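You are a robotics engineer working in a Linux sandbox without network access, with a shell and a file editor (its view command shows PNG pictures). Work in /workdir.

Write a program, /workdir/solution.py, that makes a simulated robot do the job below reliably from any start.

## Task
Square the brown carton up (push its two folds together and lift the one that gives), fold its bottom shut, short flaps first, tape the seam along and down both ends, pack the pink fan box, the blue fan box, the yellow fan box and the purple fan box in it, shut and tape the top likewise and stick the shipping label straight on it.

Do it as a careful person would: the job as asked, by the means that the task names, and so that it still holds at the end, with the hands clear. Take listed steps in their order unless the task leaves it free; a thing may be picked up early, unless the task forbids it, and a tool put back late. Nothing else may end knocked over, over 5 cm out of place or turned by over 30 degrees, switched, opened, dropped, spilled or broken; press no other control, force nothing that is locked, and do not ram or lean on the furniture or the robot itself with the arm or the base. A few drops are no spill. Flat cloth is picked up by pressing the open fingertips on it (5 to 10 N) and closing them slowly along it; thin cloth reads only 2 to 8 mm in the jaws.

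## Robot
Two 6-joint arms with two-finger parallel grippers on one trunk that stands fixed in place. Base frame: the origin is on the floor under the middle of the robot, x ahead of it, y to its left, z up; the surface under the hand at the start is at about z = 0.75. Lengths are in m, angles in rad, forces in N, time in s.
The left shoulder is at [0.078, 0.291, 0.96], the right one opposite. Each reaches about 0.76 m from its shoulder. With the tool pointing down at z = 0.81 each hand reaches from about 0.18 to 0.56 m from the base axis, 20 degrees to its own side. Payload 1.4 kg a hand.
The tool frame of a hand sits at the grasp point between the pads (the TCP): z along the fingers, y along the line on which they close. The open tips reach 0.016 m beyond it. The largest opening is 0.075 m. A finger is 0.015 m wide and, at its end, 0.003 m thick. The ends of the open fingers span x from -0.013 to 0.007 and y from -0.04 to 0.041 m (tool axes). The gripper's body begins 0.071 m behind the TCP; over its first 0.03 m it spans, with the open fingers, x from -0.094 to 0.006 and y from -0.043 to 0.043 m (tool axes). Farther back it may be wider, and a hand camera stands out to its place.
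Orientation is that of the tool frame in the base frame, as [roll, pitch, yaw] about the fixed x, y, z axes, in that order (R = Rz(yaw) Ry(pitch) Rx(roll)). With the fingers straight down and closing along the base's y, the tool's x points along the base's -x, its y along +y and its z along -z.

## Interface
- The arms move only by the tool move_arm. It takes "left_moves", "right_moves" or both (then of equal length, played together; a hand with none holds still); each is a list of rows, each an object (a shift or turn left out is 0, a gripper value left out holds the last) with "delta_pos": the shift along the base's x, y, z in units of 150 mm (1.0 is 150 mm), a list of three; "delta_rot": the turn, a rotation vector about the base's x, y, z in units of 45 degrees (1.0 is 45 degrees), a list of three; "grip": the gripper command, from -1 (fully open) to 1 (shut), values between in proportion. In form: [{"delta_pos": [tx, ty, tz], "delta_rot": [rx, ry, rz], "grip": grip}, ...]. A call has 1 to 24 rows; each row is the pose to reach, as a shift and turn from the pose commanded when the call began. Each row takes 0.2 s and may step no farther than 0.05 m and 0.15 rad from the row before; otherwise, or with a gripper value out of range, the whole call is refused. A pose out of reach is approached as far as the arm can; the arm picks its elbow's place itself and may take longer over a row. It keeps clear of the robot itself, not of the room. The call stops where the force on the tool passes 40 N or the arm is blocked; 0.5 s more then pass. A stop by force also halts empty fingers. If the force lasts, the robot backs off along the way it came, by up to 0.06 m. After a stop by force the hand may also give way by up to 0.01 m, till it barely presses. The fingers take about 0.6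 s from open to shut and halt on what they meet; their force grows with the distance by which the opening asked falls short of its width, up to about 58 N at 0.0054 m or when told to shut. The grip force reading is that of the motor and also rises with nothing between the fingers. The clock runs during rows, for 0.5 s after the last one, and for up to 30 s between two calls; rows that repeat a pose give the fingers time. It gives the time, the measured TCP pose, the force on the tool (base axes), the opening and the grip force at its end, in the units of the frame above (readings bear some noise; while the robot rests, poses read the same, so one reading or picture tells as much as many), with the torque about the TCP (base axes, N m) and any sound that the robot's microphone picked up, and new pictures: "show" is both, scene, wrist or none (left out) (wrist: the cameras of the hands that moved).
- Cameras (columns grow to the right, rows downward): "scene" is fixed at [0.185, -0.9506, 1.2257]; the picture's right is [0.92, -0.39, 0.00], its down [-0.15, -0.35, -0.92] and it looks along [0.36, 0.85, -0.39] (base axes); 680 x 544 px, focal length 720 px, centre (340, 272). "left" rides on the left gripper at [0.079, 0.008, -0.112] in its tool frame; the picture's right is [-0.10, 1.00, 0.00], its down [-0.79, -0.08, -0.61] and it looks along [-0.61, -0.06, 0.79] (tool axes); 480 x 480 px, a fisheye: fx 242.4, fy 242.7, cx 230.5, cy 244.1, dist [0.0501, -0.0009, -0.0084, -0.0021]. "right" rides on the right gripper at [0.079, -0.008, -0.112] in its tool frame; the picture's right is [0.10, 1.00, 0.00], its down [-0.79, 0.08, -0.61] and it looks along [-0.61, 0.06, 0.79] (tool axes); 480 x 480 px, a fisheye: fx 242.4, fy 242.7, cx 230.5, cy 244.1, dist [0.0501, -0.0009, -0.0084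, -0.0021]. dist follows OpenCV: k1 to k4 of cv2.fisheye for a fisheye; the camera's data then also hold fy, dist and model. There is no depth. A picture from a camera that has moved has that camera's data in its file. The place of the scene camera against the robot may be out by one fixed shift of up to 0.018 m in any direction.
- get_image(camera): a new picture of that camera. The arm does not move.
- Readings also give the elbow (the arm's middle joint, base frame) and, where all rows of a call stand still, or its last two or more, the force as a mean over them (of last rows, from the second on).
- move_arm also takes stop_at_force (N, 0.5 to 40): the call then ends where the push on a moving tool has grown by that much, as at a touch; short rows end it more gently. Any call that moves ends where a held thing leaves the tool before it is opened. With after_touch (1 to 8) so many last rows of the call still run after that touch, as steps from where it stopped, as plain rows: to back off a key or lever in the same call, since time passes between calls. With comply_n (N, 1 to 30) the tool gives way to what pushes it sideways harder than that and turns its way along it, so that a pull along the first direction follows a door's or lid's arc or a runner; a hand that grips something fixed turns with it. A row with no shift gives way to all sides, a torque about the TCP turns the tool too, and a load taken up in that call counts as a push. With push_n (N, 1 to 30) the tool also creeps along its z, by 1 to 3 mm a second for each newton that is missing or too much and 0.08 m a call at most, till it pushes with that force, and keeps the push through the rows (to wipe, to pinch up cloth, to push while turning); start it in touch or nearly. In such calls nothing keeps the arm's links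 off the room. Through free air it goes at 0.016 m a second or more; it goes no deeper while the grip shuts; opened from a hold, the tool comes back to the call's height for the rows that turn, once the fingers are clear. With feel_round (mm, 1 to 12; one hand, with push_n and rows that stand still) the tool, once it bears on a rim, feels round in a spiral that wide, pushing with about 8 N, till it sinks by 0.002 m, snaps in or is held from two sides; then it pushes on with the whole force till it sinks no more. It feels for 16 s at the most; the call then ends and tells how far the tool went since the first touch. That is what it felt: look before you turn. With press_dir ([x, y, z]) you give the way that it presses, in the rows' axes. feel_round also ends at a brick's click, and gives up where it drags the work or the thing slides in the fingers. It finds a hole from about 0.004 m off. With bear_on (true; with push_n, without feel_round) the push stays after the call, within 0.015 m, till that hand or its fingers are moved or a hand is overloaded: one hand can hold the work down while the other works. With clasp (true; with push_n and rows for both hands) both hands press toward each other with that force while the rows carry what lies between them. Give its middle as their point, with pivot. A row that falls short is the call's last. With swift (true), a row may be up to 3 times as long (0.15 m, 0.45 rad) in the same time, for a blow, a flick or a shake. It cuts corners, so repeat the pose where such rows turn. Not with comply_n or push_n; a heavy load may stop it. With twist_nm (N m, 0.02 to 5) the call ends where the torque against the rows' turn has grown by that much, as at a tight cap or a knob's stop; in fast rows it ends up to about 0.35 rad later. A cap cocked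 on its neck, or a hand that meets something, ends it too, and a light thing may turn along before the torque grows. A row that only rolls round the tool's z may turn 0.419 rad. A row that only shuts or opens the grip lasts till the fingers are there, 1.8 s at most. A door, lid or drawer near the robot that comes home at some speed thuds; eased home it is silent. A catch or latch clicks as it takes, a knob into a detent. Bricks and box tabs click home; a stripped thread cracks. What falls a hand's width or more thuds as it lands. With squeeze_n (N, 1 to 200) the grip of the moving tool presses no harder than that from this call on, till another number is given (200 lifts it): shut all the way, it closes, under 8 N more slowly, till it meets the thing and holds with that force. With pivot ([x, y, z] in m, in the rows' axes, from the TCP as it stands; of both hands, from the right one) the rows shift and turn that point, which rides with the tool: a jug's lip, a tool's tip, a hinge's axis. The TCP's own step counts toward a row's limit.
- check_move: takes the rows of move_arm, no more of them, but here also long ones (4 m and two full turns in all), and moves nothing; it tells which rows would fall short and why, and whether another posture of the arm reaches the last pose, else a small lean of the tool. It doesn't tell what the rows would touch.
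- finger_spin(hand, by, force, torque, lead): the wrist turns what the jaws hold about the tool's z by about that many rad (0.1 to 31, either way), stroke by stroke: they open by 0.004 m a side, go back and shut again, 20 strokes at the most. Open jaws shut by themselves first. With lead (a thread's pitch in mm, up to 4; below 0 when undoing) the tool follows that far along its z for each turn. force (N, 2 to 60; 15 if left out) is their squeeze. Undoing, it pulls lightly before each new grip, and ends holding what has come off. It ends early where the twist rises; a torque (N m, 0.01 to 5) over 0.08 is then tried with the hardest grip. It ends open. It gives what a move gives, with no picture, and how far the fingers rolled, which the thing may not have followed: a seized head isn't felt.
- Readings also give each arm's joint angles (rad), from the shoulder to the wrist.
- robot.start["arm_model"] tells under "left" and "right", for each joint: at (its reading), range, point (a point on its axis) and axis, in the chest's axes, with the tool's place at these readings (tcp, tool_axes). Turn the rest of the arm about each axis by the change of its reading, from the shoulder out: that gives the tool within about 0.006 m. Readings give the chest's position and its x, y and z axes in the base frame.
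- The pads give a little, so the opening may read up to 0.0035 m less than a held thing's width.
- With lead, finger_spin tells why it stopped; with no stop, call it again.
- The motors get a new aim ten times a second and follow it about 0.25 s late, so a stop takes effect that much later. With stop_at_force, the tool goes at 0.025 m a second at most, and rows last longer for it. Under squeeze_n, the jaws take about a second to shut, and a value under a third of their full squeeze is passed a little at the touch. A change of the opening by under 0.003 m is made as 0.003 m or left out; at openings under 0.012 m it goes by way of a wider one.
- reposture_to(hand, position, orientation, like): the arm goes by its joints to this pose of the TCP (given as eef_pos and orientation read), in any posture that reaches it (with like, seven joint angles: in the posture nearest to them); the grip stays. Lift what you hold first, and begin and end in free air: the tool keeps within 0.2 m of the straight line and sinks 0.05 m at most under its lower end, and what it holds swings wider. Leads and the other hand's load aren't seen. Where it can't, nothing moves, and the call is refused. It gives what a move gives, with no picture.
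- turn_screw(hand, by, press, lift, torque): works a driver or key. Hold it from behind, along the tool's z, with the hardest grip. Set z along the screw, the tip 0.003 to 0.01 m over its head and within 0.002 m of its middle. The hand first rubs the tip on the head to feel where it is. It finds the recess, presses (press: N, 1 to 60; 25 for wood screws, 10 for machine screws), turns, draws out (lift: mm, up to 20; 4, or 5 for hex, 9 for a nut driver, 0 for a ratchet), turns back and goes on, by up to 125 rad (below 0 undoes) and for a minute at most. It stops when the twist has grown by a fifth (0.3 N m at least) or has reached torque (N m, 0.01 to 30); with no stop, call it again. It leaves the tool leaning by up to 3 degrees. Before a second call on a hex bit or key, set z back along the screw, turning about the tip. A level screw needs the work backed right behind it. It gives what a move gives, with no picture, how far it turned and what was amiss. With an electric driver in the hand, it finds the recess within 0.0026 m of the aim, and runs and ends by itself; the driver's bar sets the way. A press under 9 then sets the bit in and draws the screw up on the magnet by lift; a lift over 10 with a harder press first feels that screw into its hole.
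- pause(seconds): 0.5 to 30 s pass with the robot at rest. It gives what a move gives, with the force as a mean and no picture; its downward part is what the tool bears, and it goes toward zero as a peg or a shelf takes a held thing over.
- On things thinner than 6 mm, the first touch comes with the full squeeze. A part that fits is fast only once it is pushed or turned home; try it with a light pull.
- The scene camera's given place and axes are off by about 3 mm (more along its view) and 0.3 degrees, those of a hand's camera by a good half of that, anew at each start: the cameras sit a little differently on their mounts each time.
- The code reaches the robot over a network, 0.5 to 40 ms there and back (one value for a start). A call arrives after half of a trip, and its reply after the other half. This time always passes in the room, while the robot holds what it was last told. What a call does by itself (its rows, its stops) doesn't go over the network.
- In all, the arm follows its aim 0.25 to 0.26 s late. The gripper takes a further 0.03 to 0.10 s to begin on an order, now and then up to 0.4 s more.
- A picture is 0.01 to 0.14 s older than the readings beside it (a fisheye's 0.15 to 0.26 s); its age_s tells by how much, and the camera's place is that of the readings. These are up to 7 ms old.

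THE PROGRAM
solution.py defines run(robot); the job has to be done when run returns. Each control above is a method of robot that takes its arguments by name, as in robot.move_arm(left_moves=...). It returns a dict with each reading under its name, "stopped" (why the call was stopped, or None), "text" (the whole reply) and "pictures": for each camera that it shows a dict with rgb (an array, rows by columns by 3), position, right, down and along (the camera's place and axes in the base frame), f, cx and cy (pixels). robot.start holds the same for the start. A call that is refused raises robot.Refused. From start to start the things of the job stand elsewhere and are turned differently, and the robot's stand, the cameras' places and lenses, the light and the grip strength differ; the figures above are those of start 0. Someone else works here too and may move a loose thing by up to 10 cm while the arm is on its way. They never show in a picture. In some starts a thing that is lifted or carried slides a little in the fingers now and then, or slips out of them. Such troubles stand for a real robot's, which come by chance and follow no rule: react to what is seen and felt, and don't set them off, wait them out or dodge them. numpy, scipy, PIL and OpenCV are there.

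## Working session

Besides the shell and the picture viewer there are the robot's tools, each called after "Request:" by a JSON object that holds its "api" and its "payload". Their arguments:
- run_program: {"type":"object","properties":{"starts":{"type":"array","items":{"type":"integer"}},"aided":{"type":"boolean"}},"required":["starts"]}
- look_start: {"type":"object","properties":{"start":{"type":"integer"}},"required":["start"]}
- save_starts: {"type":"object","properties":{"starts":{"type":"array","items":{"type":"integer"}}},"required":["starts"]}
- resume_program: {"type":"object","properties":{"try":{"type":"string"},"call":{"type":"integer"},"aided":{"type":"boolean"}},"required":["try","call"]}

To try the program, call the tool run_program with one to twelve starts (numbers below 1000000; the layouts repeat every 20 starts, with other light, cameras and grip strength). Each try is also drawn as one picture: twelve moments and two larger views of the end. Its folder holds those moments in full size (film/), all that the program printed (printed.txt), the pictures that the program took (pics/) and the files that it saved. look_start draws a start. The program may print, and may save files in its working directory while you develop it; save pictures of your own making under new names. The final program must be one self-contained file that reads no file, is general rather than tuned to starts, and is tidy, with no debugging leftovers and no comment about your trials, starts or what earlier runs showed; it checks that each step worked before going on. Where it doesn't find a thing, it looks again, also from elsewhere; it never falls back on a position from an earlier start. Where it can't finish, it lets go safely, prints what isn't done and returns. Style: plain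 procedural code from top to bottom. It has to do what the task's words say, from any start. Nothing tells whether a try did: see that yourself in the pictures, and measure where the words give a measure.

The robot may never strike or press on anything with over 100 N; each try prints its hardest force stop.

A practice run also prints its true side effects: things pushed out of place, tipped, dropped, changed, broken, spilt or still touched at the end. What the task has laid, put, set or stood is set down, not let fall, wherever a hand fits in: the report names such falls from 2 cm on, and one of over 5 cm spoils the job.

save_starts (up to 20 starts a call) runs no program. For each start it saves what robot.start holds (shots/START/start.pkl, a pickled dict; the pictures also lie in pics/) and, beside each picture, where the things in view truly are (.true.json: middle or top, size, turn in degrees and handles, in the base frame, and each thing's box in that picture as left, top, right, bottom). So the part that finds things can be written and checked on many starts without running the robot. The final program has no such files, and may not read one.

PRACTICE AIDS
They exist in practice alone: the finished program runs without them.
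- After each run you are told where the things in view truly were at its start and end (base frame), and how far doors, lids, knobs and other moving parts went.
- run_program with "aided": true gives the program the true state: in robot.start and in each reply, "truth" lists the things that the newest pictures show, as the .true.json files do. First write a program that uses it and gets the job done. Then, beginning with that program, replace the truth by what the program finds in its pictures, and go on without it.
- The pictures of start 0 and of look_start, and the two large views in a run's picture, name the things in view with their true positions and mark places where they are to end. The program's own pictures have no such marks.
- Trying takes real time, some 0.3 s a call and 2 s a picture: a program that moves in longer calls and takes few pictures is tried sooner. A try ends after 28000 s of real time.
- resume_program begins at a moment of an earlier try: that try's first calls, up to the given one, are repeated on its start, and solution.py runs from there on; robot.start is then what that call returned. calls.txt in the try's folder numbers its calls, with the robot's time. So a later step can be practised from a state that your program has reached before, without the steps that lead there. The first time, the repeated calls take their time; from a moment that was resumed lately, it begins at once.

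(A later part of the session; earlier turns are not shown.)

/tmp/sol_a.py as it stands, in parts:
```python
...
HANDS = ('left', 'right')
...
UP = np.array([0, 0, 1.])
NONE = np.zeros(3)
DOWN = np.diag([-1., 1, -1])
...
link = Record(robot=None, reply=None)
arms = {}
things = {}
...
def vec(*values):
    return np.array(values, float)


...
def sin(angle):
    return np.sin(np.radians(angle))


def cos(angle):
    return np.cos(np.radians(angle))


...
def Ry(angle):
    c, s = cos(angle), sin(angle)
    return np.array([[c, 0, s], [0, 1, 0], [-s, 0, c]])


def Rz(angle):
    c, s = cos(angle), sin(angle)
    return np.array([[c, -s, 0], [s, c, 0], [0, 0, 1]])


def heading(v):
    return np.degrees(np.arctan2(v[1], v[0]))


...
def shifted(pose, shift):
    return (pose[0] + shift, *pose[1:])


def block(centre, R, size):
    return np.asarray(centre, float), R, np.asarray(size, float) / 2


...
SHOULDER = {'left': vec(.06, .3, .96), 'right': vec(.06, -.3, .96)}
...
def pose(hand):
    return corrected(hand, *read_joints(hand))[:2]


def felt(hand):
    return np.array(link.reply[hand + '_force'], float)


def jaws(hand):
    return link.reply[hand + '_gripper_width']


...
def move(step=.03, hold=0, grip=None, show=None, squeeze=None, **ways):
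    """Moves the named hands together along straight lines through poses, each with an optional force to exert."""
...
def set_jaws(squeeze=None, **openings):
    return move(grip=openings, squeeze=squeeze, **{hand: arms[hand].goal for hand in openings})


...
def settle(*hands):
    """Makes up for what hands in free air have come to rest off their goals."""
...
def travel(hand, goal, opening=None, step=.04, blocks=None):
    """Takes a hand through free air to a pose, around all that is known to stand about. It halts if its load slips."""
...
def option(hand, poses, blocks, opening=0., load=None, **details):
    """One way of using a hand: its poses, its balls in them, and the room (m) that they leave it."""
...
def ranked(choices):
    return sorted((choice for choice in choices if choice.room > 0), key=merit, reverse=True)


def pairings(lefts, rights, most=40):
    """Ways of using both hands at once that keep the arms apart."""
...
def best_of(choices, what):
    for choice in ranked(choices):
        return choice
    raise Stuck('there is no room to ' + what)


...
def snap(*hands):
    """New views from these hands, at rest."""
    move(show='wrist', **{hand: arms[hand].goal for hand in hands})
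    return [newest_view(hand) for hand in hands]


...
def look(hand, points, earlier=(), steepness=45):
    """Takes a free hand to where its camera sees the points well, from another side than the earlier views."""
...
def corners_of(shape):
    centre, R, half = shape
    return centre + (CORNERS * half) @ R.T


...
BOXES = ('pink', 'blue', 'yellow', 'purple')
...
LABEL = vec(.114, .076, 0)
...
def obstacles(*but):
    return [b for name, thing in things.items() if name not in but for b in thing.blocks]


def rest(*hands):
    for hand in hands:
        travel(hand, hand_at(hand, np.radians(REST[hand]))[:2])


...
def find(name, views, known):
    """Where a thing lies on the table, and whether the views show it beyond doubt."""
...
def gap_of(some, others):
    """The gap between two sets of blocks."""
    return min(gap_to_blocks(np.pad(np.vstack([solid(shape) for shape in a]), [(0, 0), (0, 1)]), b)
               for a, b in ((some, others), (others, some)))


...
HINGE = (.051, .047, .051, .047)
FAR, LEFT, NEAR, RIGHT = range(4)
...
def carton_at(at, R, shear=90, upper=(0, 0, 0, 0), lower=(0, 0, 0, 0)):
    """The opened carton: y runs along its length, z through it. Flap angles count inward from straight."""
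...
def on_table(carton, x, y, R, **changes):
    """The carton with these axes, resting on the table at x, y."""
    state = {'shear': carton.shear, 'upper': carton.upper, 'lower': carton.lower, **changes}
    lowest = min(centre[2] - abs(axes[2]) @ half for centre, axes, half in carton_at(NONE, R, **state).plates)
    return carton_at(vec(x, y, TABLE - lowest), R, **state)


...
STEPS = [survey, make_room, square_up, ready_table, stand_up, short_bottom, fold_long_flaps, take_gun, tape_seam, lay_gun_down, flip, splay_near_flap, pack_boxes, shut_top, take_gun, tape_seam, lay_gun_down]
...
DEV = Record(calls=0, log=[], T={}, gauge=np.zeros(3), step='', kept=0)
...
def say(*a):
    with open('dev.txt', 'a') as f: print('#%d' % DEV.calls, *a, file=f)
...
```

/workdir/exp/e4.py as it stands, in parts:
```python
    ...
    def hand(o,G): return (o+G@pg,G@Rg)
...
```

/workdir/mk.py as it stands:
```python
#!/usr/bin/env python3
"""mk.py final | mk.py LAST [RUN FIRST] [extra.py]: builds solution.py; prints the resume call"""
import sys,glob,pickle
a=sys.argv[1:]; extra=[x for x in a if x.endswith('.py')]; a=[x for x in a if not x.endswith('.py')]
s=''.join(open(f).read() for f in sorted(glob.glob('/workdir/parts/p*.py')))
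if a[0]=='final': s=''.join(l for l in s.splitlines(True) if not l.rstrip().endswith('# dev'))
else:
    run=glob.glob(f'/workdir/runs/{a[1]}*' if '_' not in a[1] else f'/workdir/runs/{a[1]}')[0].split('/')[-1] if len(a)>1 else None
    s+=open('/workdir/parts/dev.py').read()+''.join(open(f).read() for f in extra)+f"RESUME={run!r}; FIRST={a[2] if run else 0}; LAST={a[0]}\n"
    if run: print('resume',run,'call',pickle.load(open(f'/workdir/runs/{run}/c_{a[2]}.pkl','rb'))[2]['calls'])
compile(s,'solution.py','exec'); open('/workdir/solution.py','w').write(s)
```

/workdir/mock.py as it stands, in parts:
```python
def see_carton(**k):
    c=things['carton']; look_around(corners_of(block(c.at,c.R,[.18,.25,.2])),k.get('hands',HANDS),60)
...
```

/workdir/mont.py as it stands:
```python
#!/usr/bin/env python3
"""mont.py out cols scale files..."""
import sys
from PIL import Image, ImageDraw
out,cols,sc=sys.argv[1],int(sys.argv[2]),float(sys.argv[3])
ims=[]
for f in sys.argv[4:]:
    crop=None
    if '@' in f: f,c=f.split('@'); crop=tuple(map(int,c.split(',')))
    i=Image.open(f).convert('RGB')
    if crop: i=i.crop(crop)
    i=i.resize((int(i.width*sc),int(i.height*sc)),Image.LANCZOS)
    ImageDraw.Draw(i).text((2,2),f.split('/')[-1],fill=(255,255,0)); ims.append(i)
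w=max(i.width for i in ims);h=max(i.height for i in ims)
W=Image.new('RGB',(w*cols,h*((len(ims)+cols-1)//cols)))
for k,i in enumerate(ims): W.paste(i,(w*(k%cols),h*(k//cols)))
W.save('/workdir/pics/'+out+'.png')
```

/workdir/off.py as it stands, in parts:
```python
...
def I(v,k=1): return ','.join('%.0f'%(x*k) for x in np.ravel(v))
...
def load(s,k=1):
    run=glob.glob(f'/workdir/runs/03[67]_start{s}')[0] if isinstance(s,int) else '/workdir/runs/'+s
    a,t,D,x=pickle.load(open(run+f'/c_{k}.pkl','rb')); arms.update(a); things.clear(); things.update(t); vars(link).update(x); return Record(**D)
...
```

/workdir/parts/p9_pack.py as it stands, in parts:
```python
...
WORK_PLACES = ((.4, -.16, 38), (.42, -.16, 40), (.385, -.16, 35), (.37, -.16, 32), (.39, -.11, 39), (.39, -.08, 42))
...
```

```bash
cd /workdir; rm -f pics/a.png; R=runs/061_start3; python3 mont.py a 1 1 $R/film.png@0,600,1280,1000; cat parts/p5_carton.py
```

```text
# ---------------------------------------------------------------- the carton: its shape, and finding it

HALF = vec(.087, .122, .05)
FLAP = .086
HINGE = (.051, .047, .051, .047)
FAR, LEFT, NEAR, RIGHT = range(4)
OVERBEND = 135
OUTWARD = [Rz(90 * side)[:, 0].round() for side in range(4)]


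def carton_at(at, R, shear=90, upper=(0, 0, 0, 0), lower=(0, 0, 0, 0)):
    """The opened carton: y runs along its length, z through it. Flap angles count inward from straight."""
    shape = np.array([[sin(shear), -cos(shear), 0], [0, 1, 0]]) * HALF[:2, None]
    posts = np.array([(1, -1), (1, 1), (-1, 1), (-1, -1), (1, -1)]) @ shape
    walls, flaps = [], []
    for side, (a, b) in enumerate(zip(posts, posts[1:])):
        middle, width, facing = at + R @ (a + b) / 2, np.linalg.norm(b - a), R @ Rz(heading(b - a) - 90)
        walls.append(block(middle, facing, [.004, width, 2 * HINGE[side]]))
        for end, angle in ((facing, upper[side]), (facing @ Rx(180), lower[side])):
            flaps.append(block(middle + end @ (HINGE[side] * UP + Ry(-angle)[:, 2] * FLAP / 2), end @ Ry(-angle),
                               [.004, width - .004, FLAP]))
    return Record(at=at, R=R, angle=heading(R[:, 1]) - 90, shear=shear, upper=list(upper), lower=list(lower),
                  plates=walls + flaps, blocks=walls + flaps)


def update_carton(**changes):
    known = {name: getattr(things['carton'], name) for name in ('at', 'R', 'shear', 'upper', 'lower')}
    things['carton'] = carton_at(**{**known, **changes})
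    return things['carton']


def on_table(carton, x, y, R, **changes):
    """The carton with these axes, resting on the table at x, y."""
    state = {'shear': carton.shear, 'upper': carton.upper, 'lower': carton.lower, **changes}
    lowest = min(centre[2] - abs(axes[2]) @ half for centre, axes, half in carton_at(NONE, R, **state).plates)
    return carton_at(vec(x, y, TABLE - lowest), R, **state)


def find_carton(known, views, flaps=(), shears=False):
    """Fits the carton's place on the table, and if asked its shear and the angles of some upper flaps."""
    flaps = list(flaps)
    leaflet = [solid(things['leaflet'].blocks[0])]
    images = [evidence(view, ['brown']) for view in views]
    images = [np.where(silhouette(view, leaflet) & (image < 0), 2 * image, image) for view, image in zip(views, images)]

    def model(x):
        upper = np.array(known.upper, float)
        upper[flaps] = x[4:]
        return on_table(known, x[0], x[1], Rz(x[2]) @ known.R, shear=x[3], upper=upper)

    start = [*known.at[:2], 0, known.shear] + [known.upper[side] for side in flaps]
    x, match = fit(lambda x: [plate(p) for p in model(x).plates], [start], [.012, .012, 6, 10 * shears] + [12] * len(flaps),
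                   views, images, vec(.05, .05, 20, 20, *[20] * len(flaps)))
    return model(x), match


def see_carton(hands=HANDS, flaps=(), shears=False, others=()):
    """Looks at the carton and notes how it stands."""
    carton = things['carton']
    points = corners_of(block(carton.at, carton.R, [.18, .25, .2]))
    views = look_around(points, hands, 60, look_around(points, hands, 35))
    keep('carton', views, (flaps, shears))  # dev
    things['carton'], match = find_carton(carton, views, flaps, shears)
    for other in others if match < .85 else ():
        things['carton'], match = max((things['carton'], match), find_carton(other, views, flaps, shears), key=lambda x: x[1])
    c = things['carton']; note('seen', I(c.at, 1000), 'y%.0f s%.0f' % (c.angle, c.shear), I(c.upper), '%.2f' % match)  # dev
    return things['carton']


# ---------------------------------------------------------------- squaring up

def squaring_options(flat, hand, blocks):
    """Shut fingertips, leaning outward, at one of the two folds."""
    s = SIDE[hand]
    for x, lean, pitch in product((0, -.015, .015, -.03, .03), (30, 26), (15, 5, 25, 35)):
        R = flat.R @ Rx(-s * lean) @ Ry(-pitch) @ DOWN
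        poses = [(flat.at + flat.R @ [x, s * (FLAT[1] / 2 + out), z], R) for out, z in ((.008, .05), (.008, 0), (-.01, 0))]
        if hand == 'right':
            poses += [raising_pose(poses[1][0] + flat.R @ [0, .18, 0], flat.R, R, angle) for angle in (45, 90, 135)]
        yield option(hand, poses, blocks, x=x, bonus=(lean - 30) / 1000 - abs(x) / 8 - abs(pitch - 15) / 3000)


def raising_pose(hinge, C, R, angle):
    """The right fingertips while the wall that they lift stands at this angle; they slip under its edge on the way."""
    under = np.interp(angle, [25, 55], [0, .02])
    slope = max(angle, 60)
    return hinge + C @ [0, -.172 * cos(angle) + under * cos(slope), .172 * sin(angle) - under * sin(slope)], R


def span():
    return np.linalg.norm(pose('left')[0] - pose('right')[0])


def raise_fold(height):
    """Pushes the two folds together, with the right fingertips at this height, and lifts the fold that gives."""
    flat = things['carton']
    C = flat.R
    pairs = pairings(*[squaring_options(flat, hand, obstacles('carton')) for hand in HANDS])
    plan = best_of([pair for pair in pairs if abs(pair.left.x - pair.right.x) < .02], 'push the folds')
    for choice in (plan.left, plan.right):
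        travel(choice.hand, choice.poses[0], opening=.002)
    settle(*HANDS)
    seen, match = find_flat(snap(*HANDS), [flat.place])
    say('hover', I((seen.place - flat.place) * [1000, 1000, 1]), '%.2f' % match)  # dev
    if match > .5 and np.linalg.norm(seen.at - flat.at) > .02:
        return False
    left, right = plan.left.poses[1], plan.right.poses[1]
    move(.01, left=shifted(left, .01 * UP), right=shifted(right, .01 * UP))
    move(.002, left=shifted(left, -.005 * UP), right=shifted(right, -.005 * UP))
    ground = {hand: pose(hand)[0][2] - TABLE for hand in HANDS}
    note('touch', I(list(ground.values()), 1000), plan.left.x, plan.right.x, I(plan.room, 1000))  # dev
    left, right = shifted(left, ground['left'] * UP), shifted(right, (ground['right'] + height) * UP)
    for _ in range(4):
        move(.01, left=left, right=right)
        move(.004, left=shifted(left, C @ [0, -.012, 0]), right=shifted(right, C @ [0, .018, 0]))
        miss = right[0][2] - pose('right')[0][2]
        note('miss', I(miss, 1e4), I(span(), 1000))  # dev
        if abs(miss) < .001:
            break
        arms['right'].trim = arms['right'].trim + miss * UP
    left, right = [(pose(hand)[0], R) for hand, (_, R) in zip(HANDS, (left, right))]
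    hinge = right[0] + C @ [0, .172, -.006]

    def push(angle, force):
        along = force * C @ unit([0, .244 + .172 * cos(angle), -.172 * sin(angle)])
        move(.01, left=(*left, along * [-1, -1, .3] - 2 * UP), right=(*raising_pose(hinge, C, right[1], angle), along))
        note(angle, force, I(span(), 1000), I(C.T @ (pose('left')[0] - left[0]), 1000), I(C.T @ (pose('right')[0] - arms['right'].goal[0]), 1000))  # dev
        return np.linalg.norm(felt('right')) > force / 2

    gives = False
    if push(2, 5) and push(3, 10):
        width = span()
        for force in (12, 15, 18, 21):
            if not push(32, force):
                break
            gives = span() < width - .009
            if gives:
                break
    if gives:
        for angle, force in ((45, 6), (60, 2), (75, 1), (92, 0)):
            push(angle, force)
    else:
        push(32, 0)
    move(left=shifted(left, C @ [0, .02, 0] - .07 * left[1][:, 2]))
    move(left=shifted(arms['left'].goal, C @ [0, .1, .03]))
    if gives:
        move(.015, right=[raising_pose(hinge, C, right[1], angle) for angle in (105, 120, OVERBEND)])
        wait(10)
        note('over')  # dev
        move(.015, right=[raising_pose(hinge, C, right[1], angle) for angle in (120, 105, 90, 75)])
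        note('back')  # dev
        things['carton'] = on_table(carton_at(NONE, C), *(hinge + C @ [-plan.right.x, .11, 0])[:2], C @ Ry(-90), shear=82)
    move(right=shifted(arms['right'].goal, C @ [0, -.05, .03]))
    return gives


def square_up():
    for tries in attempts('square the carton'):
        flat = things['carton']
        if raise_fold((.005, .003, .007)[tries % 3]):
            see_carton(shears=True)
            return
        things['carton'] = find_flat(look_around(corners_of(flat.blocks[0]), steepness=60), [flat.place])[0]
```

View /workdir/pics/a.png

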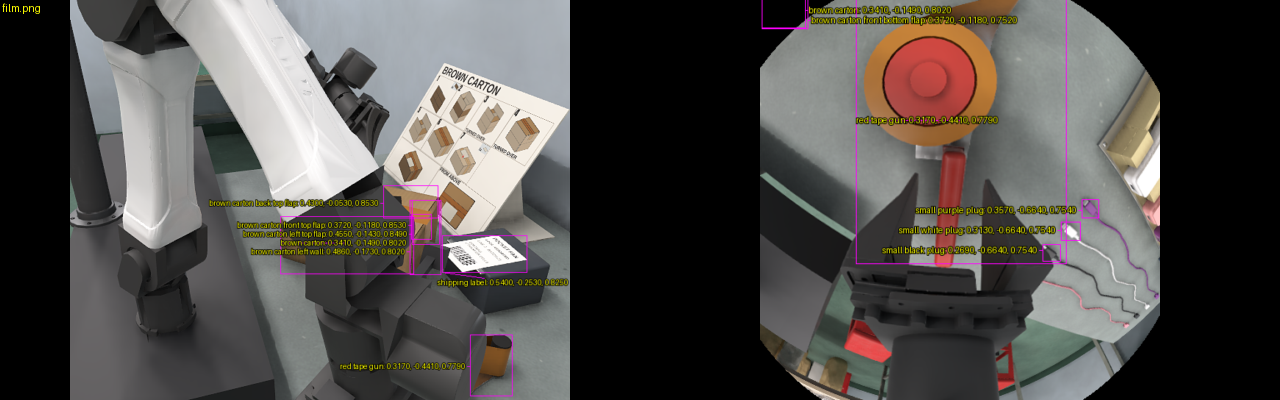

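```bash
cd /workdir; python3 - <<'E'
import json,glob
for s in (0,):
  for f in glob.glob(f'shots/{s}/pics/*scene.true.json'):
    T=json.load(open(f))
    T=T if isinstance(T,list) else T.get('things',T)
    for t in T:
        if 'label' in t['name'] or 'inside' in t['name']: print(t)
E
python3 - <<'E'
from off import *
for s in range(20):
    load(s); l=things['label']; print(s,I(l.place*[1000,1000,1]),'r%.0f'%(1000*np.linalg.norm((l.at-SHOULDER['right'])[:2])),'h%.0f'%heading(l.at-SHOULDER['right']),'gun',I(things['gun'].place*[1000,1000,1]),'near %.2f left %.2f'%(things['table'].near,things['table'].left))
E
rm -f pics/a.png; python3 mont.py a 2 2.6 shots/3/pics/*scene.png@430,80,680,330 shots/3/pics/*scene.png@480,280,680,450; cat parts/p2_cam.py | sed -n 1,60p
```

```text
{'name': 'brown carton inside', 'top': [0.275, -0.072, 0.838], 'size': [0.228, 0.158], 'yaw': -89.0}
{'name': 'shipping label', 'centre': [0.677, -0.366, 0.825], 'size': [0.076, 0.114, 0.0], 'yaw': -119.0, 'tilt': 0, 'foot_top_z': [0.824, 0.826], 'box': [486, 322, 598, 358]}
0 666,-376,-30 r610 h-7 gun 314,-492,6 near 0.18 left 0.26
1 576,-333,0 r517 h-4 gun 270,-512,11 near 0.16 left 0.31
2 590,-280,7 r530 h2 gun 423,-520,19 near 0.19 left 0.32
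3 536,-252,-1 r478 h6 gun 237,-410,3 near 0.16 left 0.36
4 770,-294,-27 r710 h0 gun 414,-408,14 near 0.28 left 0.36
5 798,-402,-20 r745 h-8 gun 481,-656,36 near 0.29 left 0.21
6 617,-326,6 r558 h-3 gun 298,-498,18 near 0.17 left 0.31
7 705,-300,4 r645 h0 gun 471,-478,-13 near 0.24 left 0.32
8 750,-289,-32 r690 h1 gun 386,-486,1 near 0.25 left 0.37
9 676,-319,-28 r616 h-2 gun 299,-480,-0 near 0.19 left 0.31
10 737,-309,-29 r677 h-1 gun 399,-454,-2 near 0.26 left 0.36
11 730,-210,16 r676 h8 gun 381,-444,24 near 0.23 left 0.43
12 596,-397,7 r545 h-10 gun 276,-587,24 near 0.16 left 0.26
13 635,-423,-4 r588 h-12 gun 311,-554,-2 near 0.19 left 0.21
14 732,-288,-1 r672 h1 gun 422,-463,10 near 0.29 left 0.36
15 722,-233,0 r665 h6 gun 415,-410,9 near 0.28 left 0.42
16 596,-373,25 r541 h-8 gun 229,-484,12 near 0.16 left 0.31
17 712,-407,-26 r660 h-9 gun 363,-598,23 near 0.24 left 0.26
18 747,-228,-9 r691 h6 gun 461,-518,27 near 0.29 left 0.36
19 576,-382,0 r523 h-9 gun 269,-561,11 near 0.16 left 0.26
# ---------------------------------------------------------------- cameras and self-calibration

USUAL_ERRORS = np.array([[0, 0, 0, 0, 0, 0], [.8, .8, .65, 5, 5, 5], [2.5, 3.5, 3, 3, 3, 3]]) / 1000
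ERROR_SPREAD = np.array([[5, 6, 6, 25, 25, 20], [.3, .3, .3, 2, 2, 2], [1, 1, 1, 2, 2, 1]]) / 1000
USUAL_BASE = vec(0, 0, 0, 0, -.016, 0)
BASE_SPREAD = vec(.003, .002, .002, .005, .005, .001)
MOUNT_SPREAD = vec(.001, .001, .001, .0025, .0025, .0025)
VIEW_SPREAD = vec(.0007, .0007, .0005, .002, .002, .003)
OWN_HAND = np.array([(150, 195), (315, 195), (400, 290), (400, 400), (340, 480), (130, 480), (55, 400), (55, 290)])


def newest_view(hand):
    """The picture that a hand's camera has just taken, with all that is needed to place it."""
    picture = link.reply['pictures'][hand]
    q, terms = read_joints(hand)
    p, R, _ = hand_at(hand, q)
    view = Record(hand=hand, rgb=picture['rgb'], q=q, terms=terms, lens=R.T @ (picture['position'] - p),
                  tilt=R.T @ np.column_stack([picture['right'], picture['down'], picture['along']]),
                  focal=vec(picture['f'], picture['fy']), centre=vec(picture['cx'], picture['cy']),
                  dist=np.r_[picture['dist'][::-1], 1], opening=jaws(hand),
                  balls=np.vstack([shape_now(h)[0] for h in HANDS]))
    place_view(view)
    return view


def place_view(view):
    """Sets a view's true place. Gives how that changes with the errors of the joints, the base and the mount."""
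    arm = arms[view.hand]
    p, R, J = corrected(view.hand, view.q, view.terms)
    view.at, view.axes = p + R @ (view.lens + arm.mount[:3]), R @ turned(arm.mount[3:]) @ view.tilt
    view.tool = p, R
    J[:3] += np.cross(J[3:].T, view.at - p).T
    by_base = np.eye(6)
    by_base[:3, 3:] = np.cross(view.at - SHOULDER[view.hand], np.eye(3))
    return np.hstack([J * term for term in view.terms] + [by_base, np.kron(np.eye(2), R)])


def snap(*hands):
    """New views from these hands, at rest."""
    move(show='wrist', **{hand: arms[hand].goal for hand in hands})
    return [newest_view(hand) for hand in hands]


def pixels_of(view, points):
    local = (np.asarray(points) - view.at) @ view.axes
    off = np.hypot(local[..., 0], local[..., 1]) + 1e-12
    angle = np.minimum(np.arctan2(off, local[..., 2]), 1.4)
    return view.centre + view.focal * local[..., :2] * (angle * np.polyval(view.dist, angle ** 2) / off)[..., None]


def lens_rays(view, pixels):
    flat = (pixels - view.centre) / view.focal
    angle = off = np.linalg.norm(flat, axis=-1, keepdims=True) + 1e-12
    for _ in range(6):
        angle = np.minimum(off / np.polyval(view.dist, angle ** 2), 1.4)
    return np.concatenate([flat * np.sin(angle) / off, np.cos(angle)], -1)


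def shared_features(views):
    """Spots seen in two views: the numbers of both views and the ray in each camera's axes."""Traceback (most recent call last):
  File "/workdir/mont.py", line 10, in <module>
    i=Image.open(f).convert('RGB')
      ~~~~~~~~~~^^^
    fp = builtins.open(filename, "rb")
FileNotFoundError: [Errno 2] No such file or directory: 'shots/3/pics/*scene.png'
```

View /workdir/pics/a.png

```text
The path /workdir/pics/a.png does not exist. Please provide a valid path.
```

```bash
cd /workdir; F=$(ls shots/3/pics/*scene.png); python3 mont.py a 2 2.2 $F@450,80,680,340 $F@480,280,680,450; cat parts/p3_see.py | sed -n 1,200p
```

```text
# ---------------------------------------------------------------- colours and outlines

TINTS = {'brown': (.26, -.31), 'orange': (.48, -.8), 'yellow': (.19, -.85), 'red': (1.06, -.09), 'pink': (.38, .09),
         'purple': (.4, .5), 'blue': (-.32, .28), 'floor': (-.14, -.09)}
CORNERS = np.array(list(product((-1, 1), repeat=3)), float)
EDGE_POINTS = np.array([p for p in product(np.linspace(-1, 1, 6), repeat=3) if (np.abs(p) == 1).sum() >= 2])
RIM_POINTS = np.array([Rx(angle) @ [0, 1, s] for angle in range(0, 360, 90) for s in np.arange(-1, 1, .4)])


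def tint_of(rgb):
    """Log ratios of red and blue to green, which stay the same in light and shade."""
    logs = np.log(cv2.GaussianBlur(rgb.astype(np.float32), (0, 0), .9) + 3)
    return logs[..., ::2] - logs[..., 1:2]


def sampled(view, image, points):
    at = pixels_of(view, points).astype(np.float32)
    flat = at.reshape(-1, at.shape[-2], 2)
    return cv2.remap(image, flat[..., 0], flat[..., 1], cv2.INTER_LINEAR).reshape(at.shape[:-1] + image.shape[2:])


def hidden(view):
    """The pixels that may show the robot itself or lie outside the lens."""
    mask = np.ones(view.rgb.shape[:2], np.uint8)
    cv2.circle(mask, tuple(view.centre.astype(int)), int(view.focal[0] * 1.08), 0, -1)
    cv2.fillPoly(mask, [OWN_HAND[2:]], 1)
    local = (view.balls[:, :3] - view.at) @ view.axes
    far = np.linalg.norm(local, axis=1)
    ahead = (local[:, 2] > .25 * far) & (far > .06)
    sizes = view.focal[0] * 1.25 * np.arcsin(np.minimum((view.balls[:, 3] + .004) / far, 1))
    for at, size in zip(pixels_of(view, view.balls[ahead, :3]), sizes[ahead]):
        cv2.circle(mask, tuple(at.astype(int)), int(size), 1, -1)
    return mask > 0


def learn_grey(views):
    """Notes the tint and the lightness of the bare table in each hand's camera."""
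    spots = np.array(list(product(np.arange(.25, .7, .01), np.arange(-.6, .3, .01), [TABLE])))
    for hand in HANDS:
        seen = np.vstack([sampled(v, np.dstack([tint_of(v.rgb), np.log(np.float32(v.rgb.min(-1)) + 3)]), spots)
                          [sampled(v, np.float32(~hidden(v)), spots) > .9] for v in views if v.hand == hand])
        middle = np.zeros(3)
        for reach in (.3, .2, .12, .08, .06, .05):
            middle = np.median(seen[np.linalg.norm((seen - middle)[:, :2], axis=1) < reach], axis=0)
        arms[hand].grey, arms[hand].light = middle[:2], middle[2]


def evidence(view, colours):
    """For each pixel: 1 where it has one of the colours, -1 where it is bare, and near 0 where they may be hidden."""
    if not hasattr(view, 'colour'):
        tint = tint_of(view.rgb) - np.float32(arms[view.hand].grey)
        pure = np.float32(list(TINTS.values()))
        along = tint @ pure.T
        share = along / (pure ** 2).sum(1)
        kept = np.clip(share, np.float32([.68 if name == 'orange' else 0 for name in TINTS]), 1.45)
        view.colour = (kept ** 2 * (pure ** 2).sum(1) - 2 * kept * along).argmin(-1)
        view.share = np.take_along_axis(share, view.colour[..., None], -1)[..., 0] * (view.colour < len(TINTS) - 1)
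        view.trust = np.clip(cv2.blur(view.rgb.max(-1), (3, 3)) / np.float32(20) - .8, 0, 1)
        view.hidden = hidden(view)
    score = np.clip(view.share * 4 - 2, -1, 1)
    wanted = np.isin(view.colour, [list(TINTS).index(name) for name in colours])
    score = np.where(wanted, score, np.minimum(score, -.3))
    return np.float32(np.where(view.hidden, np.maximum(score, 0), score) * view.trust)


def solid(shape):
    centre, R, half = shape
    return centre + (EDGE_POINTS * half) @ R.T


def plate(shape):
    """The rim of a block that is thin along its x."""
    centre, R, half = shape
    return centre + (RIM_POINTS * half) @ R.T


def drum(centre, R, radius, height):
    rim = np.array([(radius * cos(a), radius * sin(a), s * height / 2) for a in range(0, 360, 18) for s in (-1, 1)])
    return centre + rim @ R.T


def silhouette(view, bodies):
    """The pixels covered by plates and convex bodies."""
    mask = np.zeros(view.rgb.shape[:2], np.uint8)
    pixels = (pixels_of(view, np.vstack(bodies)) * 16).astype(np.int32)
    for points in np.split(pixels, np.cumsum([len(body) for body in bodies])[:-1]):
        cv2.fillPoly(mask, [points if len(points) == len(RIM_POINTS) else cv2.convexHull(points)], 1, cv2.LINE_8, 4)
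    return mask


def climb(rate, start, steps, halvings=4):
    """Pattern search, along ever new directions, for the values that rate best."""
    x, steps, chance = np.array(start, float), np.diag(steps)[np.array(steps) > 0], np.random.default_rng(0)
    best = rate(x)
    for _ in range(halvings + 1):
        changes, idle = steps, 0
        for _ in range(16):
            before = x
            for change in list(changes) + [None]:
                for trial in (x + change, x - change) if change is not None else (2 * x - before,):
                    score = rate(trial)
                    if score > best:
                        x, best = trial, score
                        break
            idle = idle + 1 if x is before else 0
            if idle == 2:
                break
            changes = np.linalg.qr(chance.normal(size=[len(steps)] * 2))[0] @ steps
        steps = steps / 2
    return x


def covered(views, images, bodies):
    return sum(cv2.sumElems(cv2.copyTo(image, silhouette(view, bodies)))[0] for view, image in zip(views, images))


def fit(model, starts, steps, views, images, spread=np.inf):
    """The values for which a model's outline best covers the evidence, and how well it does (up to 1)."""
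    def rate(x):
        return covered(views, images, model(x)) - 20 * (((x - starts[0]) / spread) ** 2).sum()

    x = climb(rate, max((climb(rate, start, steps, 0) for start in starts), key=rate), np.array(steps) / 2, 3)
    inside = np.concatenate([image[silhouette(view, model(x)) > 0] for view, image in zip(views, images)])
    return x, inside.sum() / (abs(inside).sum() + 100)


def spot_from_above(views, images, size, height, known):
    """Where (x, y, heading) a level rectangle of this size at this height shows best in the images."""
    cell = .005
    grid = np.stack(np.meshgrid(np.arange(.1, .9, cell), np.arange(-.75, .6, cell), [height], indexing='ij'), -1)[:, :, 0]
    votes = np.array([sampled(view, image, grid) for view, image in zip(views, images)])
    plan = votes.sum(0) / (abs(votes).sum(0) + .5)
    for place in known:
        plan -= np.float32(np.maximum(np.linalg.norm(grid[..., :2] - place[:2], axis=-1) - max(size) / 2 - .2, 0) * 5)
    reach = int(np.hypot(*size) / 2 / cell) + 1
    around = np.stack(np.meshgrid(*[np.arange(-reach, reach + 1) * cell] * 2, indexing='ij'), -1)
    found = []
    for angle in range(-90, 90, 6):
        stencil = np.float32(np.clip((np.array(size) / 2 - abs(around @ Rz(angle)[:2, :2])) / cell + .5, 0, 1).prod(-1))
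        score = cv2.filter2D(plan, -1, stencil / stencil.sum(), borderType=cv2.BORDER_CONSTANT)
        found.append((score.max(), *grid.reshape(-1, 3)[score.argmax(), :2], angle))
    return np.array(max(found)[1:])


def look(hand, points, earlier=(), steepness=45):
    """Takes a free hand to where its camera sees the points well, from another side than the earlier views."""
    q = np.random.default_rng(len(earlier)).uniform(LOW + [1.2, .6, .7, .15, .2, .15], HIGH - [1.2, .7, .15, .15, .2, .15],
                                                    (30000, 6))
    q[0] = here = joints_for(hand, *arms[hand].goal[:2])[0]
    q[1::2] = here + (q[1::2] - here) * .4
    marks = arm_shape(hand, q, 0, Record(balls=np.c_[LENS[hand] + np.eye(4, 3), np.zeros(4)]))[:, :4, :3]
    lens, axes = marks[:, 3], marks[:, :3] - marks[:, 3:]
    sight = points - lens[:, None]
    local = unit(sight @ axes.transpose(0, 2, 1))
    down, across = np.degrees(np.arctan2(-local[..., 0], local[..., 2])), np.degrees(np.arcsin(local[..., 1]))
    shown = (np.hypot(down - 37, across) < 53) & ((down < 29) | (abs(across) > down / 2 + 12))
    toward = points.mean(0) - lens
    score = (3 * shown.mean(1) - 3 * abs(np.linalg.norm(toward, axis=1) - .3) - np.linalg.norm((q - here) * SWEEP, axis=1)
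             - abs(np.degrees(np.arcsin(-unit(toward)[:, 2])) - steepness) / 40)
    for view in earlier:
        score += np.minimum(np.linalg.norm(unit(toward) - unit(points.mean(0) - view.at), axis=1), 1)
    order = np.argsort(-score)[:500]
    balls, neighbour = arm_shape(hand, q[order], jaws(hand), arms[hand].load), shape_now(OTHER[hand])
    room = np.min([gap_to_blocks(balls, obstacles() + [TABLE_TOP]), gap_between(balls, neighbour) - .025,
                   gap_to_robot(balls)], axis=0)
    order = order[room > .02][:60]
    for n in order:
        way = lens[n] + np.linspace(.2, .9, 8)[:, None] * sight[n, :, None]
        score[n] -= 2 * (gap_between(np.pad(way, [(0, 0), (0, 0), (0, 1)]), neighbour) < .005).mean()
    for n in order[np.argsort(-score[order])]:
        goal = hand_at(hand, q[n])[:2]
        if np.allclose(joints_for(hand, *goal)[0], q[n]) and joints_for(hand, *goal)[1] > .05:
            travel(hand, goal)
            return snap(hand)
    return []


def look_around(points, hands=HANDS, steepness=45, earlier=()):
    views = list(earlier)
    for hand in hands:
        views += look(hand, points, views, steepness)
    return views


def corners_of(shape):
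    centre, R, half = shape
    return centre + (CORNERS * half) @ R.T
```

View /workdir/pics/a.png

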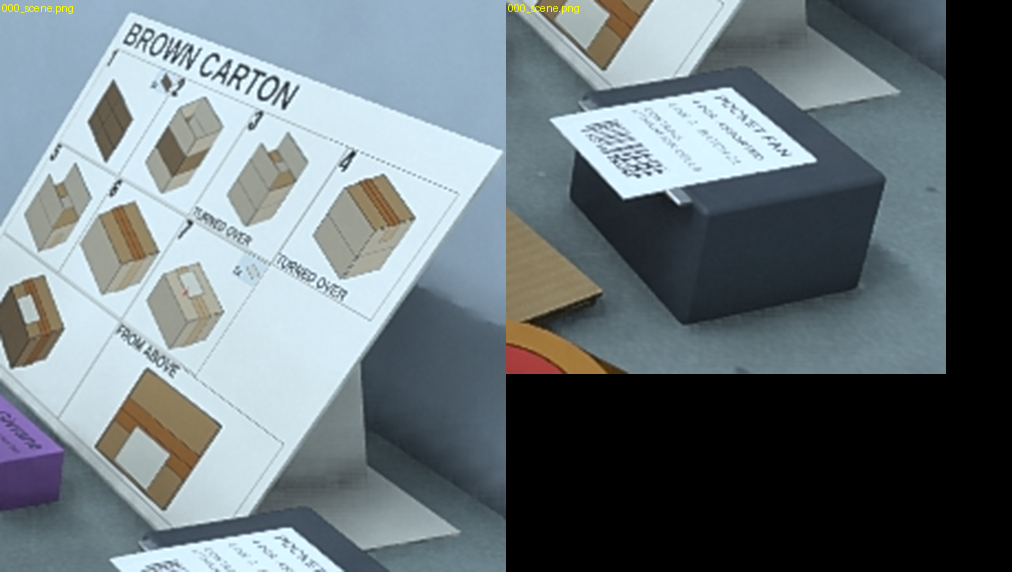

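```bash
cd /workdir; cat > t14.py <<'E'
from off import *
def grip(at,R,slant,lean,side,back=0,up=0):
    H=R@Ry(lean)@Rz(slant)@Ry(90)@Rz(90*side)
    return at+R@[-.040-back,-.02*sin(slant),up],H
for s in range(20):
    load(s)
    def room(place):
        carton = on_table(carton_at(NONE, np.eye(3)), *place[:2], Rz(place[2]))
        return min(gap_of(carton.plates, things['label'].blocks + things['leaflet'].blocks), place[0] - things['table'].near - .09, .03)
    w=vec(*max(WORK_PLACES,key=room))
    for n in BOXES: del things[n]
    c=things['carton']=on_table(carton_at(NONE,np.eye(3),90,[90]*4,[90]*4),*w[:2],Rz(w[2]))
    l=things['label']; out=[]
    for slant,side in product((-60,-45,-30,0,30,45,60),(1,-1)):
        picks=[(option('right',[grip(l.at,l.R,slant,lean,side,b) for b in (.03,0)],obstacles('label')+l.blocks[:1],.03).room,lean) for lean in (0,10,20,30,40)]
        picks=[p for p in picks if p[0]>0.0]
        if not picks: continue
        lays=[]
        for flap,way in product((-1,1),(1,-1)):
            at=c.at+c.R@[flap*.043,0,.053]; R=c.R@Rz(90*way)
            ok=[lean for lean in (0,10,20,30,40,50) if option('right',[grip(at,R,slant,lean,side,b,u) for b,u in ((0,.06),(0,.008),(.03,.015))],obstacles(),.002).room>.002]
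            if ok: lays.append('%s%s%d'%('NF'[flap>0],'-+'[way>0],ok[0]))
        if lays: out.append('%d%s:%d>%s'%(slant,'ab'[side>0],picks[0][1],','.join(lays)))
    print(s,I(w*[100,100,1]),' '.join(out))
E
python3 t14.py
```

```text
0 40,-16,38 0a:30>N-30,F-40 30a:20>N-30,F-20
1 40,-16,38 30a:40>N-30,F-20
2 37,-16,32 30a:40>N-30,F-20
3 39,-8,42 30a:40>N-30,F-20
4 40,-16,38 0a:20>N-30,F-40 30a:20>N-30,F-20
5 42,-16,40 -30b:20>N+40,F+40 0a:20>N-20,F-30 30a:0>N-20,F-20
6 38,-16,35 30a:20>N-30,F-20
7 40,-16,38 -30b:30>N+40,F+30 0a:20>N-30,F-40 30a:10>N-30,F-20
8 40,-16,38 0a:20>N-30,F-40 30a:30>N-30,F-20
9 40,-16,38 30a:40>N-30,F-20
10 40,-16,38 0a:20>N-30,F-40 30a:20>N-30,F-20
11 40,-16,38 -30b:30>N+40,F+30 0a:40>N-30,F-40 30a:10>N-30,F-20
12 40,-16,38 0a:20>N-30,F-40
13 40,-16,38 -30b:30>N+40,F+30 0a:20>N-30,F-40 30a:10>N-30,F-20
14 42,-16,40 -30b:30>N+40,F+40 0a:40>N-20,F-30 30a:20>N-20,F-20
15 42,-16,40 30a:40>N-20,F-20
16 37,-16,32 0a:20>N-40,F-50
17 40,-16,38 -30b:20>N+40,F+30 0a:20>N-30,F-40 30a:10>N-30,F-20
18 42,-16,40 0a:30>N-20,F-30 30a:40>N-20,F-20
19 40,-16,38 30a:10>N-30,F-20
```

```bash
cd /workdir; cat > parts/pa_label.py <<'E'


# ---------------------------------------------------------------- the label

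PINCH = .016
FREE = LABEL[0] - PINCH


def label_grip(at, R, slant, side, lean, back=0., up=0.):
    """Fingers above and below the near end of a label, coming in at a slant and bending that end up by a lean."""
    return at + R @ [PINCH - LABEL[0] / 2 - back, -.02 * sin(slant), up], R @ Ry(lean) @ Rz(slant) @ Ry(90) @ Rz(90 * side)


def label_plan():
    """A way to take the label that also lets the hand lay it along the seam, in the middle of a long flap."""
    label, carton, plans = things['label'], things['carton'], []
    blocks = obstacles('label') + label.blocks[:1]
    for slant, side in product(range(-30, 46, 15), (1, -1)):
        picks = [option('right', [label_grip(label.at, label.R, slant, side, lean, back * cos(lean / 2), back * sin(lean / 2))
                                  for back in (.03, 0)], blocks, .04, lean=lean, bonus=-lean / 1000)
                 for lean in range(0, 41, 5)]
        lays = []
        for flap, way, lean in product((-1, 1), (-1, 1), range(20, 46, 5)):
            spot = carton.at + carton.R @ [flap * .042, 0, HINGE[FAR] + .002], carton.R @ Rz(90 * way)
            lays.append(option('right', [label_grip(*spot, slant, side, lean, *off) for off in ((0, .1), (0, .008), (.03, .02))],
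                               blocks, .002, spot=spot, lean=lean, bonus=-lean / 1000))
        plans += [Record(pick=pick, lay=lay, slant=slant, side=side, room=min(pick.room, lay.room, .004),
                         bonus=pick.bonus + lay.bonus - abs(slant) / 3000)
                  for pick, lay in product(ranked(picks), ranked(lays))]
    return best_of(plans, 'handle the label')
E
cat > x1.py <<'E'
def lab(tag, pics=True):
    if pics:
        r = link.robot.get_image(camera='scene'); cv2.imwrite(f'x_{tag}_s.png', r['pictures']['scene']['rgb'][..., ::-1])
        for v in snap(*HANDS): cv2.imwrite(f'x_{tag}_{v.hand[0]}.png', v.rgb[..., ::-1])
    t = DEV.T['shipping label']
    say(tag, 'L', I(t['centre'], 1000), t['yaw'], t['tilt'], I(t['foot_top_z'], 1000), I(t['size'], 1000), '' if t['call'] == DEV.calls else 'old', 'tip', I(pose('right')[0], 1000), 'd', I(pose('right')[0] - arms['right'].goal[0], 1000), 'F', I(felt('right')), 'j%.1f' % (jaws('right') * 1000))
def exp():
    rest('right')
    see_carton()
    plan = label_plan(); label = things['label']
    say('plan', plan.slant, plan.side, plan.pick.lean, plan.lay.lean, I(plan.lay.spot[0], 1000), I(plan.room, 1000))
    rest('right')
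    views = look('left', corners_of(label.blocks[1]), (), 35)
    views += look('right', corners_of(label.blocks[1]), (), 65)
    label = things['label'] = find('label', views, [label.place])[0]
    say('label', I(label.place * [1000, 1000, 1]), label.match)
    plan = label_plan()
    travel('right', plan.pick.poses[0], opening=.04); settle('right')
    lab('0')
    move(.008, right=plan.pick.poses[1]); settle('right')
    lab('1')
    set_jaws(squeeze=20, right=0)
    lab('2')
    g = lambda *a: label_grip(label.at, label.R, plan.slant, plan.side, *a)
    move(.005, right=g(plan.pick.lean, 0.005, .02)); lab('3')
    move(.005, right=g(plan.pick.lean, .01, .05)); lab('4')
    move(.01, right=g(plan.pick.lean, .02, .1)); lab('5')
    move(.01, right=g(20, .02, .12)); lab('6')
STEPS.append(exp)
E
./mk.py 17 061_start3 17 x1.py
```

```text
resume 061_start3 call 640
```

Request:
{"api": "resume_program", "payload": {"try": "061_start3", "call": 640, "aided": true}}

```text
start 3: the program ran to its end; ended at 1334 s after 38 calls; force stops 0; side effects: ec label is still touched; picture: runs/062_start3/film.png
truly, at the start (base frame, m): brown carton middle [0.302, -0.025, 0.752], turned -81.0 degrees; pink fan box middle [0.255, 0.201, 0.77], turned -3.0 degrees; brown carton inside top [0.258, -0.032, 0.838], turned -81.0 degrees; blue fan box middle [0.261, 0.283, 0.77], turned -5.0 degrees; yellow fan box middle [0.488, 0.164, 0.77], turned -15.0 degrees; purple fan box middle [0.53, 0.025, 0.77], turned -88.0 degrees; shipping label middle [0.54, -0.253, 0.825], turned -91.0 degrees; brown carton left wall middle [0.297, 0.01, 0.759], turned to 2.0 degrees (shut 90.0, open 0.0); brown carton back wall middle [0.329, -0.192, 0.762], turned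 to 178.0 degrees (shut 90.0, open 0.0); brown carton front top flap middle [0.395, -0.01, 0.752], turned to 0.0 degrees (shut 90.0, open 0.0); brown carton left top flap middle [0.386, 0.024, 0.759], turned to 0.0 degrees (shut 90.0, open 0.0); brown carton back top flap middle [0.421, -0.178, 0.762], turned to 0.0 degrees (shut 90.0, open 0.0); brown carton front bottom flap middle [0.209, -0.039, 0.752], turned to 0.0 degrees (shut 90.0, open 0.0); brown carton left bottom flap middle [0.208, -0.004, 0.759], turned to 0.0 degrees (shut 90.0, open 0.0); brown carton back bottom flap middle [0.236, -0.207, 0.762], turned to 0.0 degrees (shut 90.0, open 0.0); brown carton right wall middle [0.334, -0.227, 0.755], turned to 2.0 degrees (shut 90.0, open 0.0)
truly, at the end (base frame, m): brown carton middle [0.341, -0.149, 0.802], turned 134.0 degrees; shipping label middle [0.513, -0.254, 0.917], turned -92.0 degrees; brown carton left top flap middle [0.455, -0.143, 0.849], turned to 90.0 degrees (shut 90.0, open 0.0); brown carton left wall middle [0.486, -0.173, 0.802], turned to 87.9 degrees (shut 90.0, open 0.0); brown carton front top flap middle [0.372, -0.118, 0.853], turned to 90.2 degrees (shut 90.0, open 0.0); label feeder middle [0.566, -0.254, 0.787], turned -91.0 degrees; brown carton back top flap middle [0.43, -0.053, 0.853], turned to 90.2 degrees (shut 90.0, open 0.0); brown carton back wall middle [0.461, -0.023, 0.802], turned to 92.1 degrees (shut 90.0, open 0.0); red tape gun middle [0.317, -0.441, 0.779], turned 30.0 degrees; brown carton front bottom flap middle [0.372, -0.118, 0.752], turned to 90.0 degrees (shut 90.0, open 0.0); carton leaflet middle [0.696, 0.054, 0.883], turned -91.0 degrees; white test fan middle [0.498, -0.66, 0.804], turned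 -180.0 degrees
truly, parts that move: brown carton left wall turns from 90 (shut) to 0 (open) degrees: 2 at the start, 2 to 87.9 on the way, 87.9 at the end; brown carton back wall turns from 90 (shut) to 0 (open) degrees: 178 at the start, 92.1 to 178 on the way, 92.1 at the end; brown carton front top flap turns from 90 (shut) to 0 (open) degrees: 0 at the start, -55 to 90.3 on the way, 90.2 at the end; brown carton left top flap turns from 90 (shut) to 0 (open) degrees: 0 at the start, 0 to 97.5 on the way, 90 at the end; brown carton back top flap turns from 90 (shut) to 0 (open) degrees: 0 at the start, 0 to 90.3 on the way, 90.2 at the end; brown carton front bottom flap turns from 90 (shut) to 0 (open) degrees: 0 at the start, 0 to 90.1 on the way, 90 at the end; brown carton left bottom flap turns from 90 (shut) to 0 (open) degrees: 0 at the start, 0 to 89.8 on the way, 89.7 at the end; brown carton back bottom flap turns from 90 (shut) to 0 (open) degrees: 0 at the start, 0 to 0 on the way, 0 at the end
```

```bash
cd /workdir; R=runs/062_start3; cut -c1-170 $R/dev.txt; rm -f pics/a.png; python3 mont.py a 4 1.1 $(for k in 0 1 2 3 4 5 6; do echo $R/x_${k}_s.png@380,180,680,430; done)
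```

```text
#640 == 17 exp t=1278
#649 seen 397,-85,803 y44 s92 90,90,90,90 0.86 C 401,-85,802 y-136/0 up0  bb90 bt90 fb90 ft90 lb90 lt90 lw88 rb90 rt90 F -1,0,-0 -0,0,-0
#649 plan 30 -1 20 20 427,-56,856 0
#654 label 535,-252,-1 0.83816427
#659 0 L 540,-253,825 -91.0 0 824,826 76,114,0  tip 465,-260,832 d 0,0,1 F 0,-0,0 j39.7
#663 1 L 540,-253,825 -91.0 0 824,826 76,114,0  tip 493,-260,824 d -0,0,-1 F 1,0,1 j39.7
#666 2 L 545,-254,834 -92.0 4 825,843 76,114,0  tip 498,-261,835 d 4,0,10 F 1,1,1 j0.3
#669 3 L 537,-254,838 -92.0 15 825,851 76,114,0  tip 491,-260,844 d 3,1,-1 F 2,0,-2 j0.3
#672 4 L 527,-253,852 -92.0 30 825,879 76,114,0  tip 486,-260,872 d 2,0,-3 F 0,1,-0 j0.3
#675 5 L 510,-253,894 -92.0 39 861,927 76,114,0  tip 473,-260,919 d -1,0,-6 F 0,0,-0 j0.3
#678 6 L 513,-254,917 -92.0 35 887,946 76,114,0  tip 474,-261,940 d 1,-0,-5 F 1,-0,-1 j0.3
#678 END t=1334
```

View /workdir/pics/a.png

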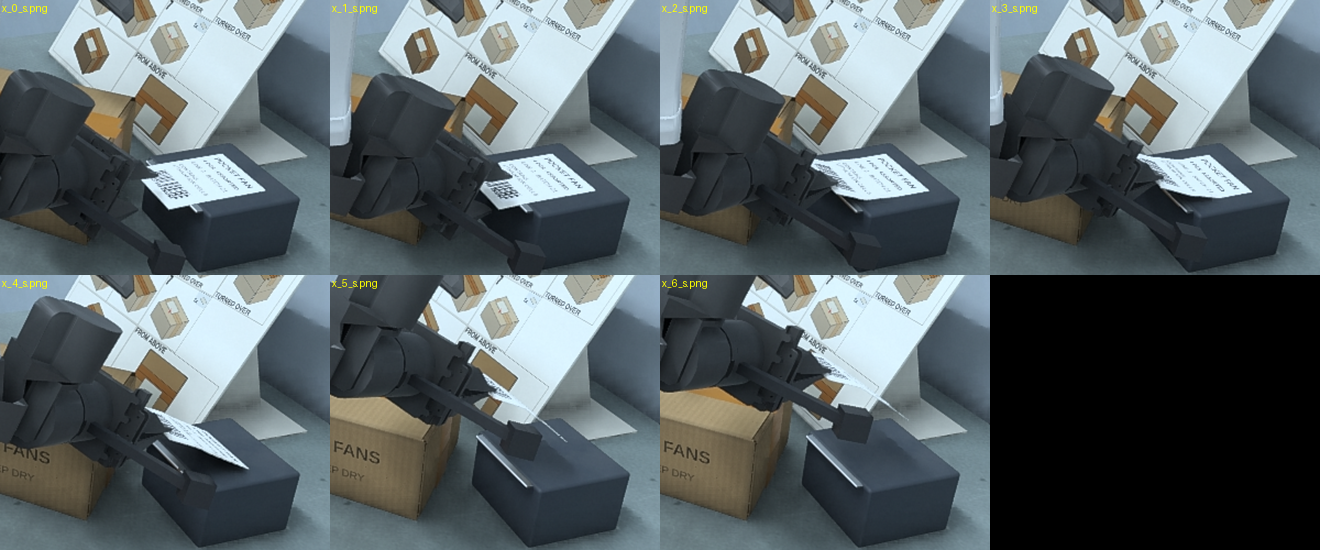

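```bash
cd /workdir; cat >> x1.py <<'E'
def exp2():
    plan = label_plan(); at, R = plan.lay.spot
    g = lambda *a: label_grip(at, R, plan.slant, plan.side, *a)
    rest('left')
    travel('right', g(5, -.005, .09), step=.02); settle('right')
    presses = []
    for turn, lean, twist in product((0, 30, 60, 90, -30), (15, 25, 35), (0, 45, -45, 90, -90)):
        p = at + R @ [.02, .01, .002], Rz(heading(at - SHOULDER['left']) - turn) @ Ry(-lean) @ Rz(twist) @ DOWN
        presses.append(option('left', [shifted(p, .04 * UP), p, p], obstacles('carton'), .002, hold=(turn, lean, twist)))
    low = option('right', [g(plan.lay.lean, 0, .008)] * 2 + [g(plan.lay.lean, .03, .02)], [])
    press = best_of(pairings(presses, [low]), 'press the label'); say('press', press.left.hold, I(press.room, 1000)); press = press.left
    look('left', corners_of(block(at, R, LABEL)), (), 25)
    lab('0')
    move(.008, right=g(5, -.005, .032)); lab('1')
    move(.004, right=g(12, -.002, .018)); lab('2')
    move(.004, right=g(plan.lay.lean, 0, .008)); lab('3')
    travel('left', press.poses[0], opening=.002); settle('left')
    move(.008, left=[press.poses[1], (*press.poses[1], -8 * UP)]); lab('4')
    move(grip={'right': .013}, hold=3, right=g(plan.lay.lean, 0, .012)); lab('5')
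    move(.004, right=g(plan.lay.lean, .015, .014)); lab('6')
    move(.004, right=g(plan.lay.lean, .04, .02)); lab('7')
    move(.01, left=[press.poses[1], press.poses[0]]); lab('8')
STEPS.append(exp2)
E
./mk.py 18 062_start3 18 x1.py
```

```text
resume 062_start3 call 678
```

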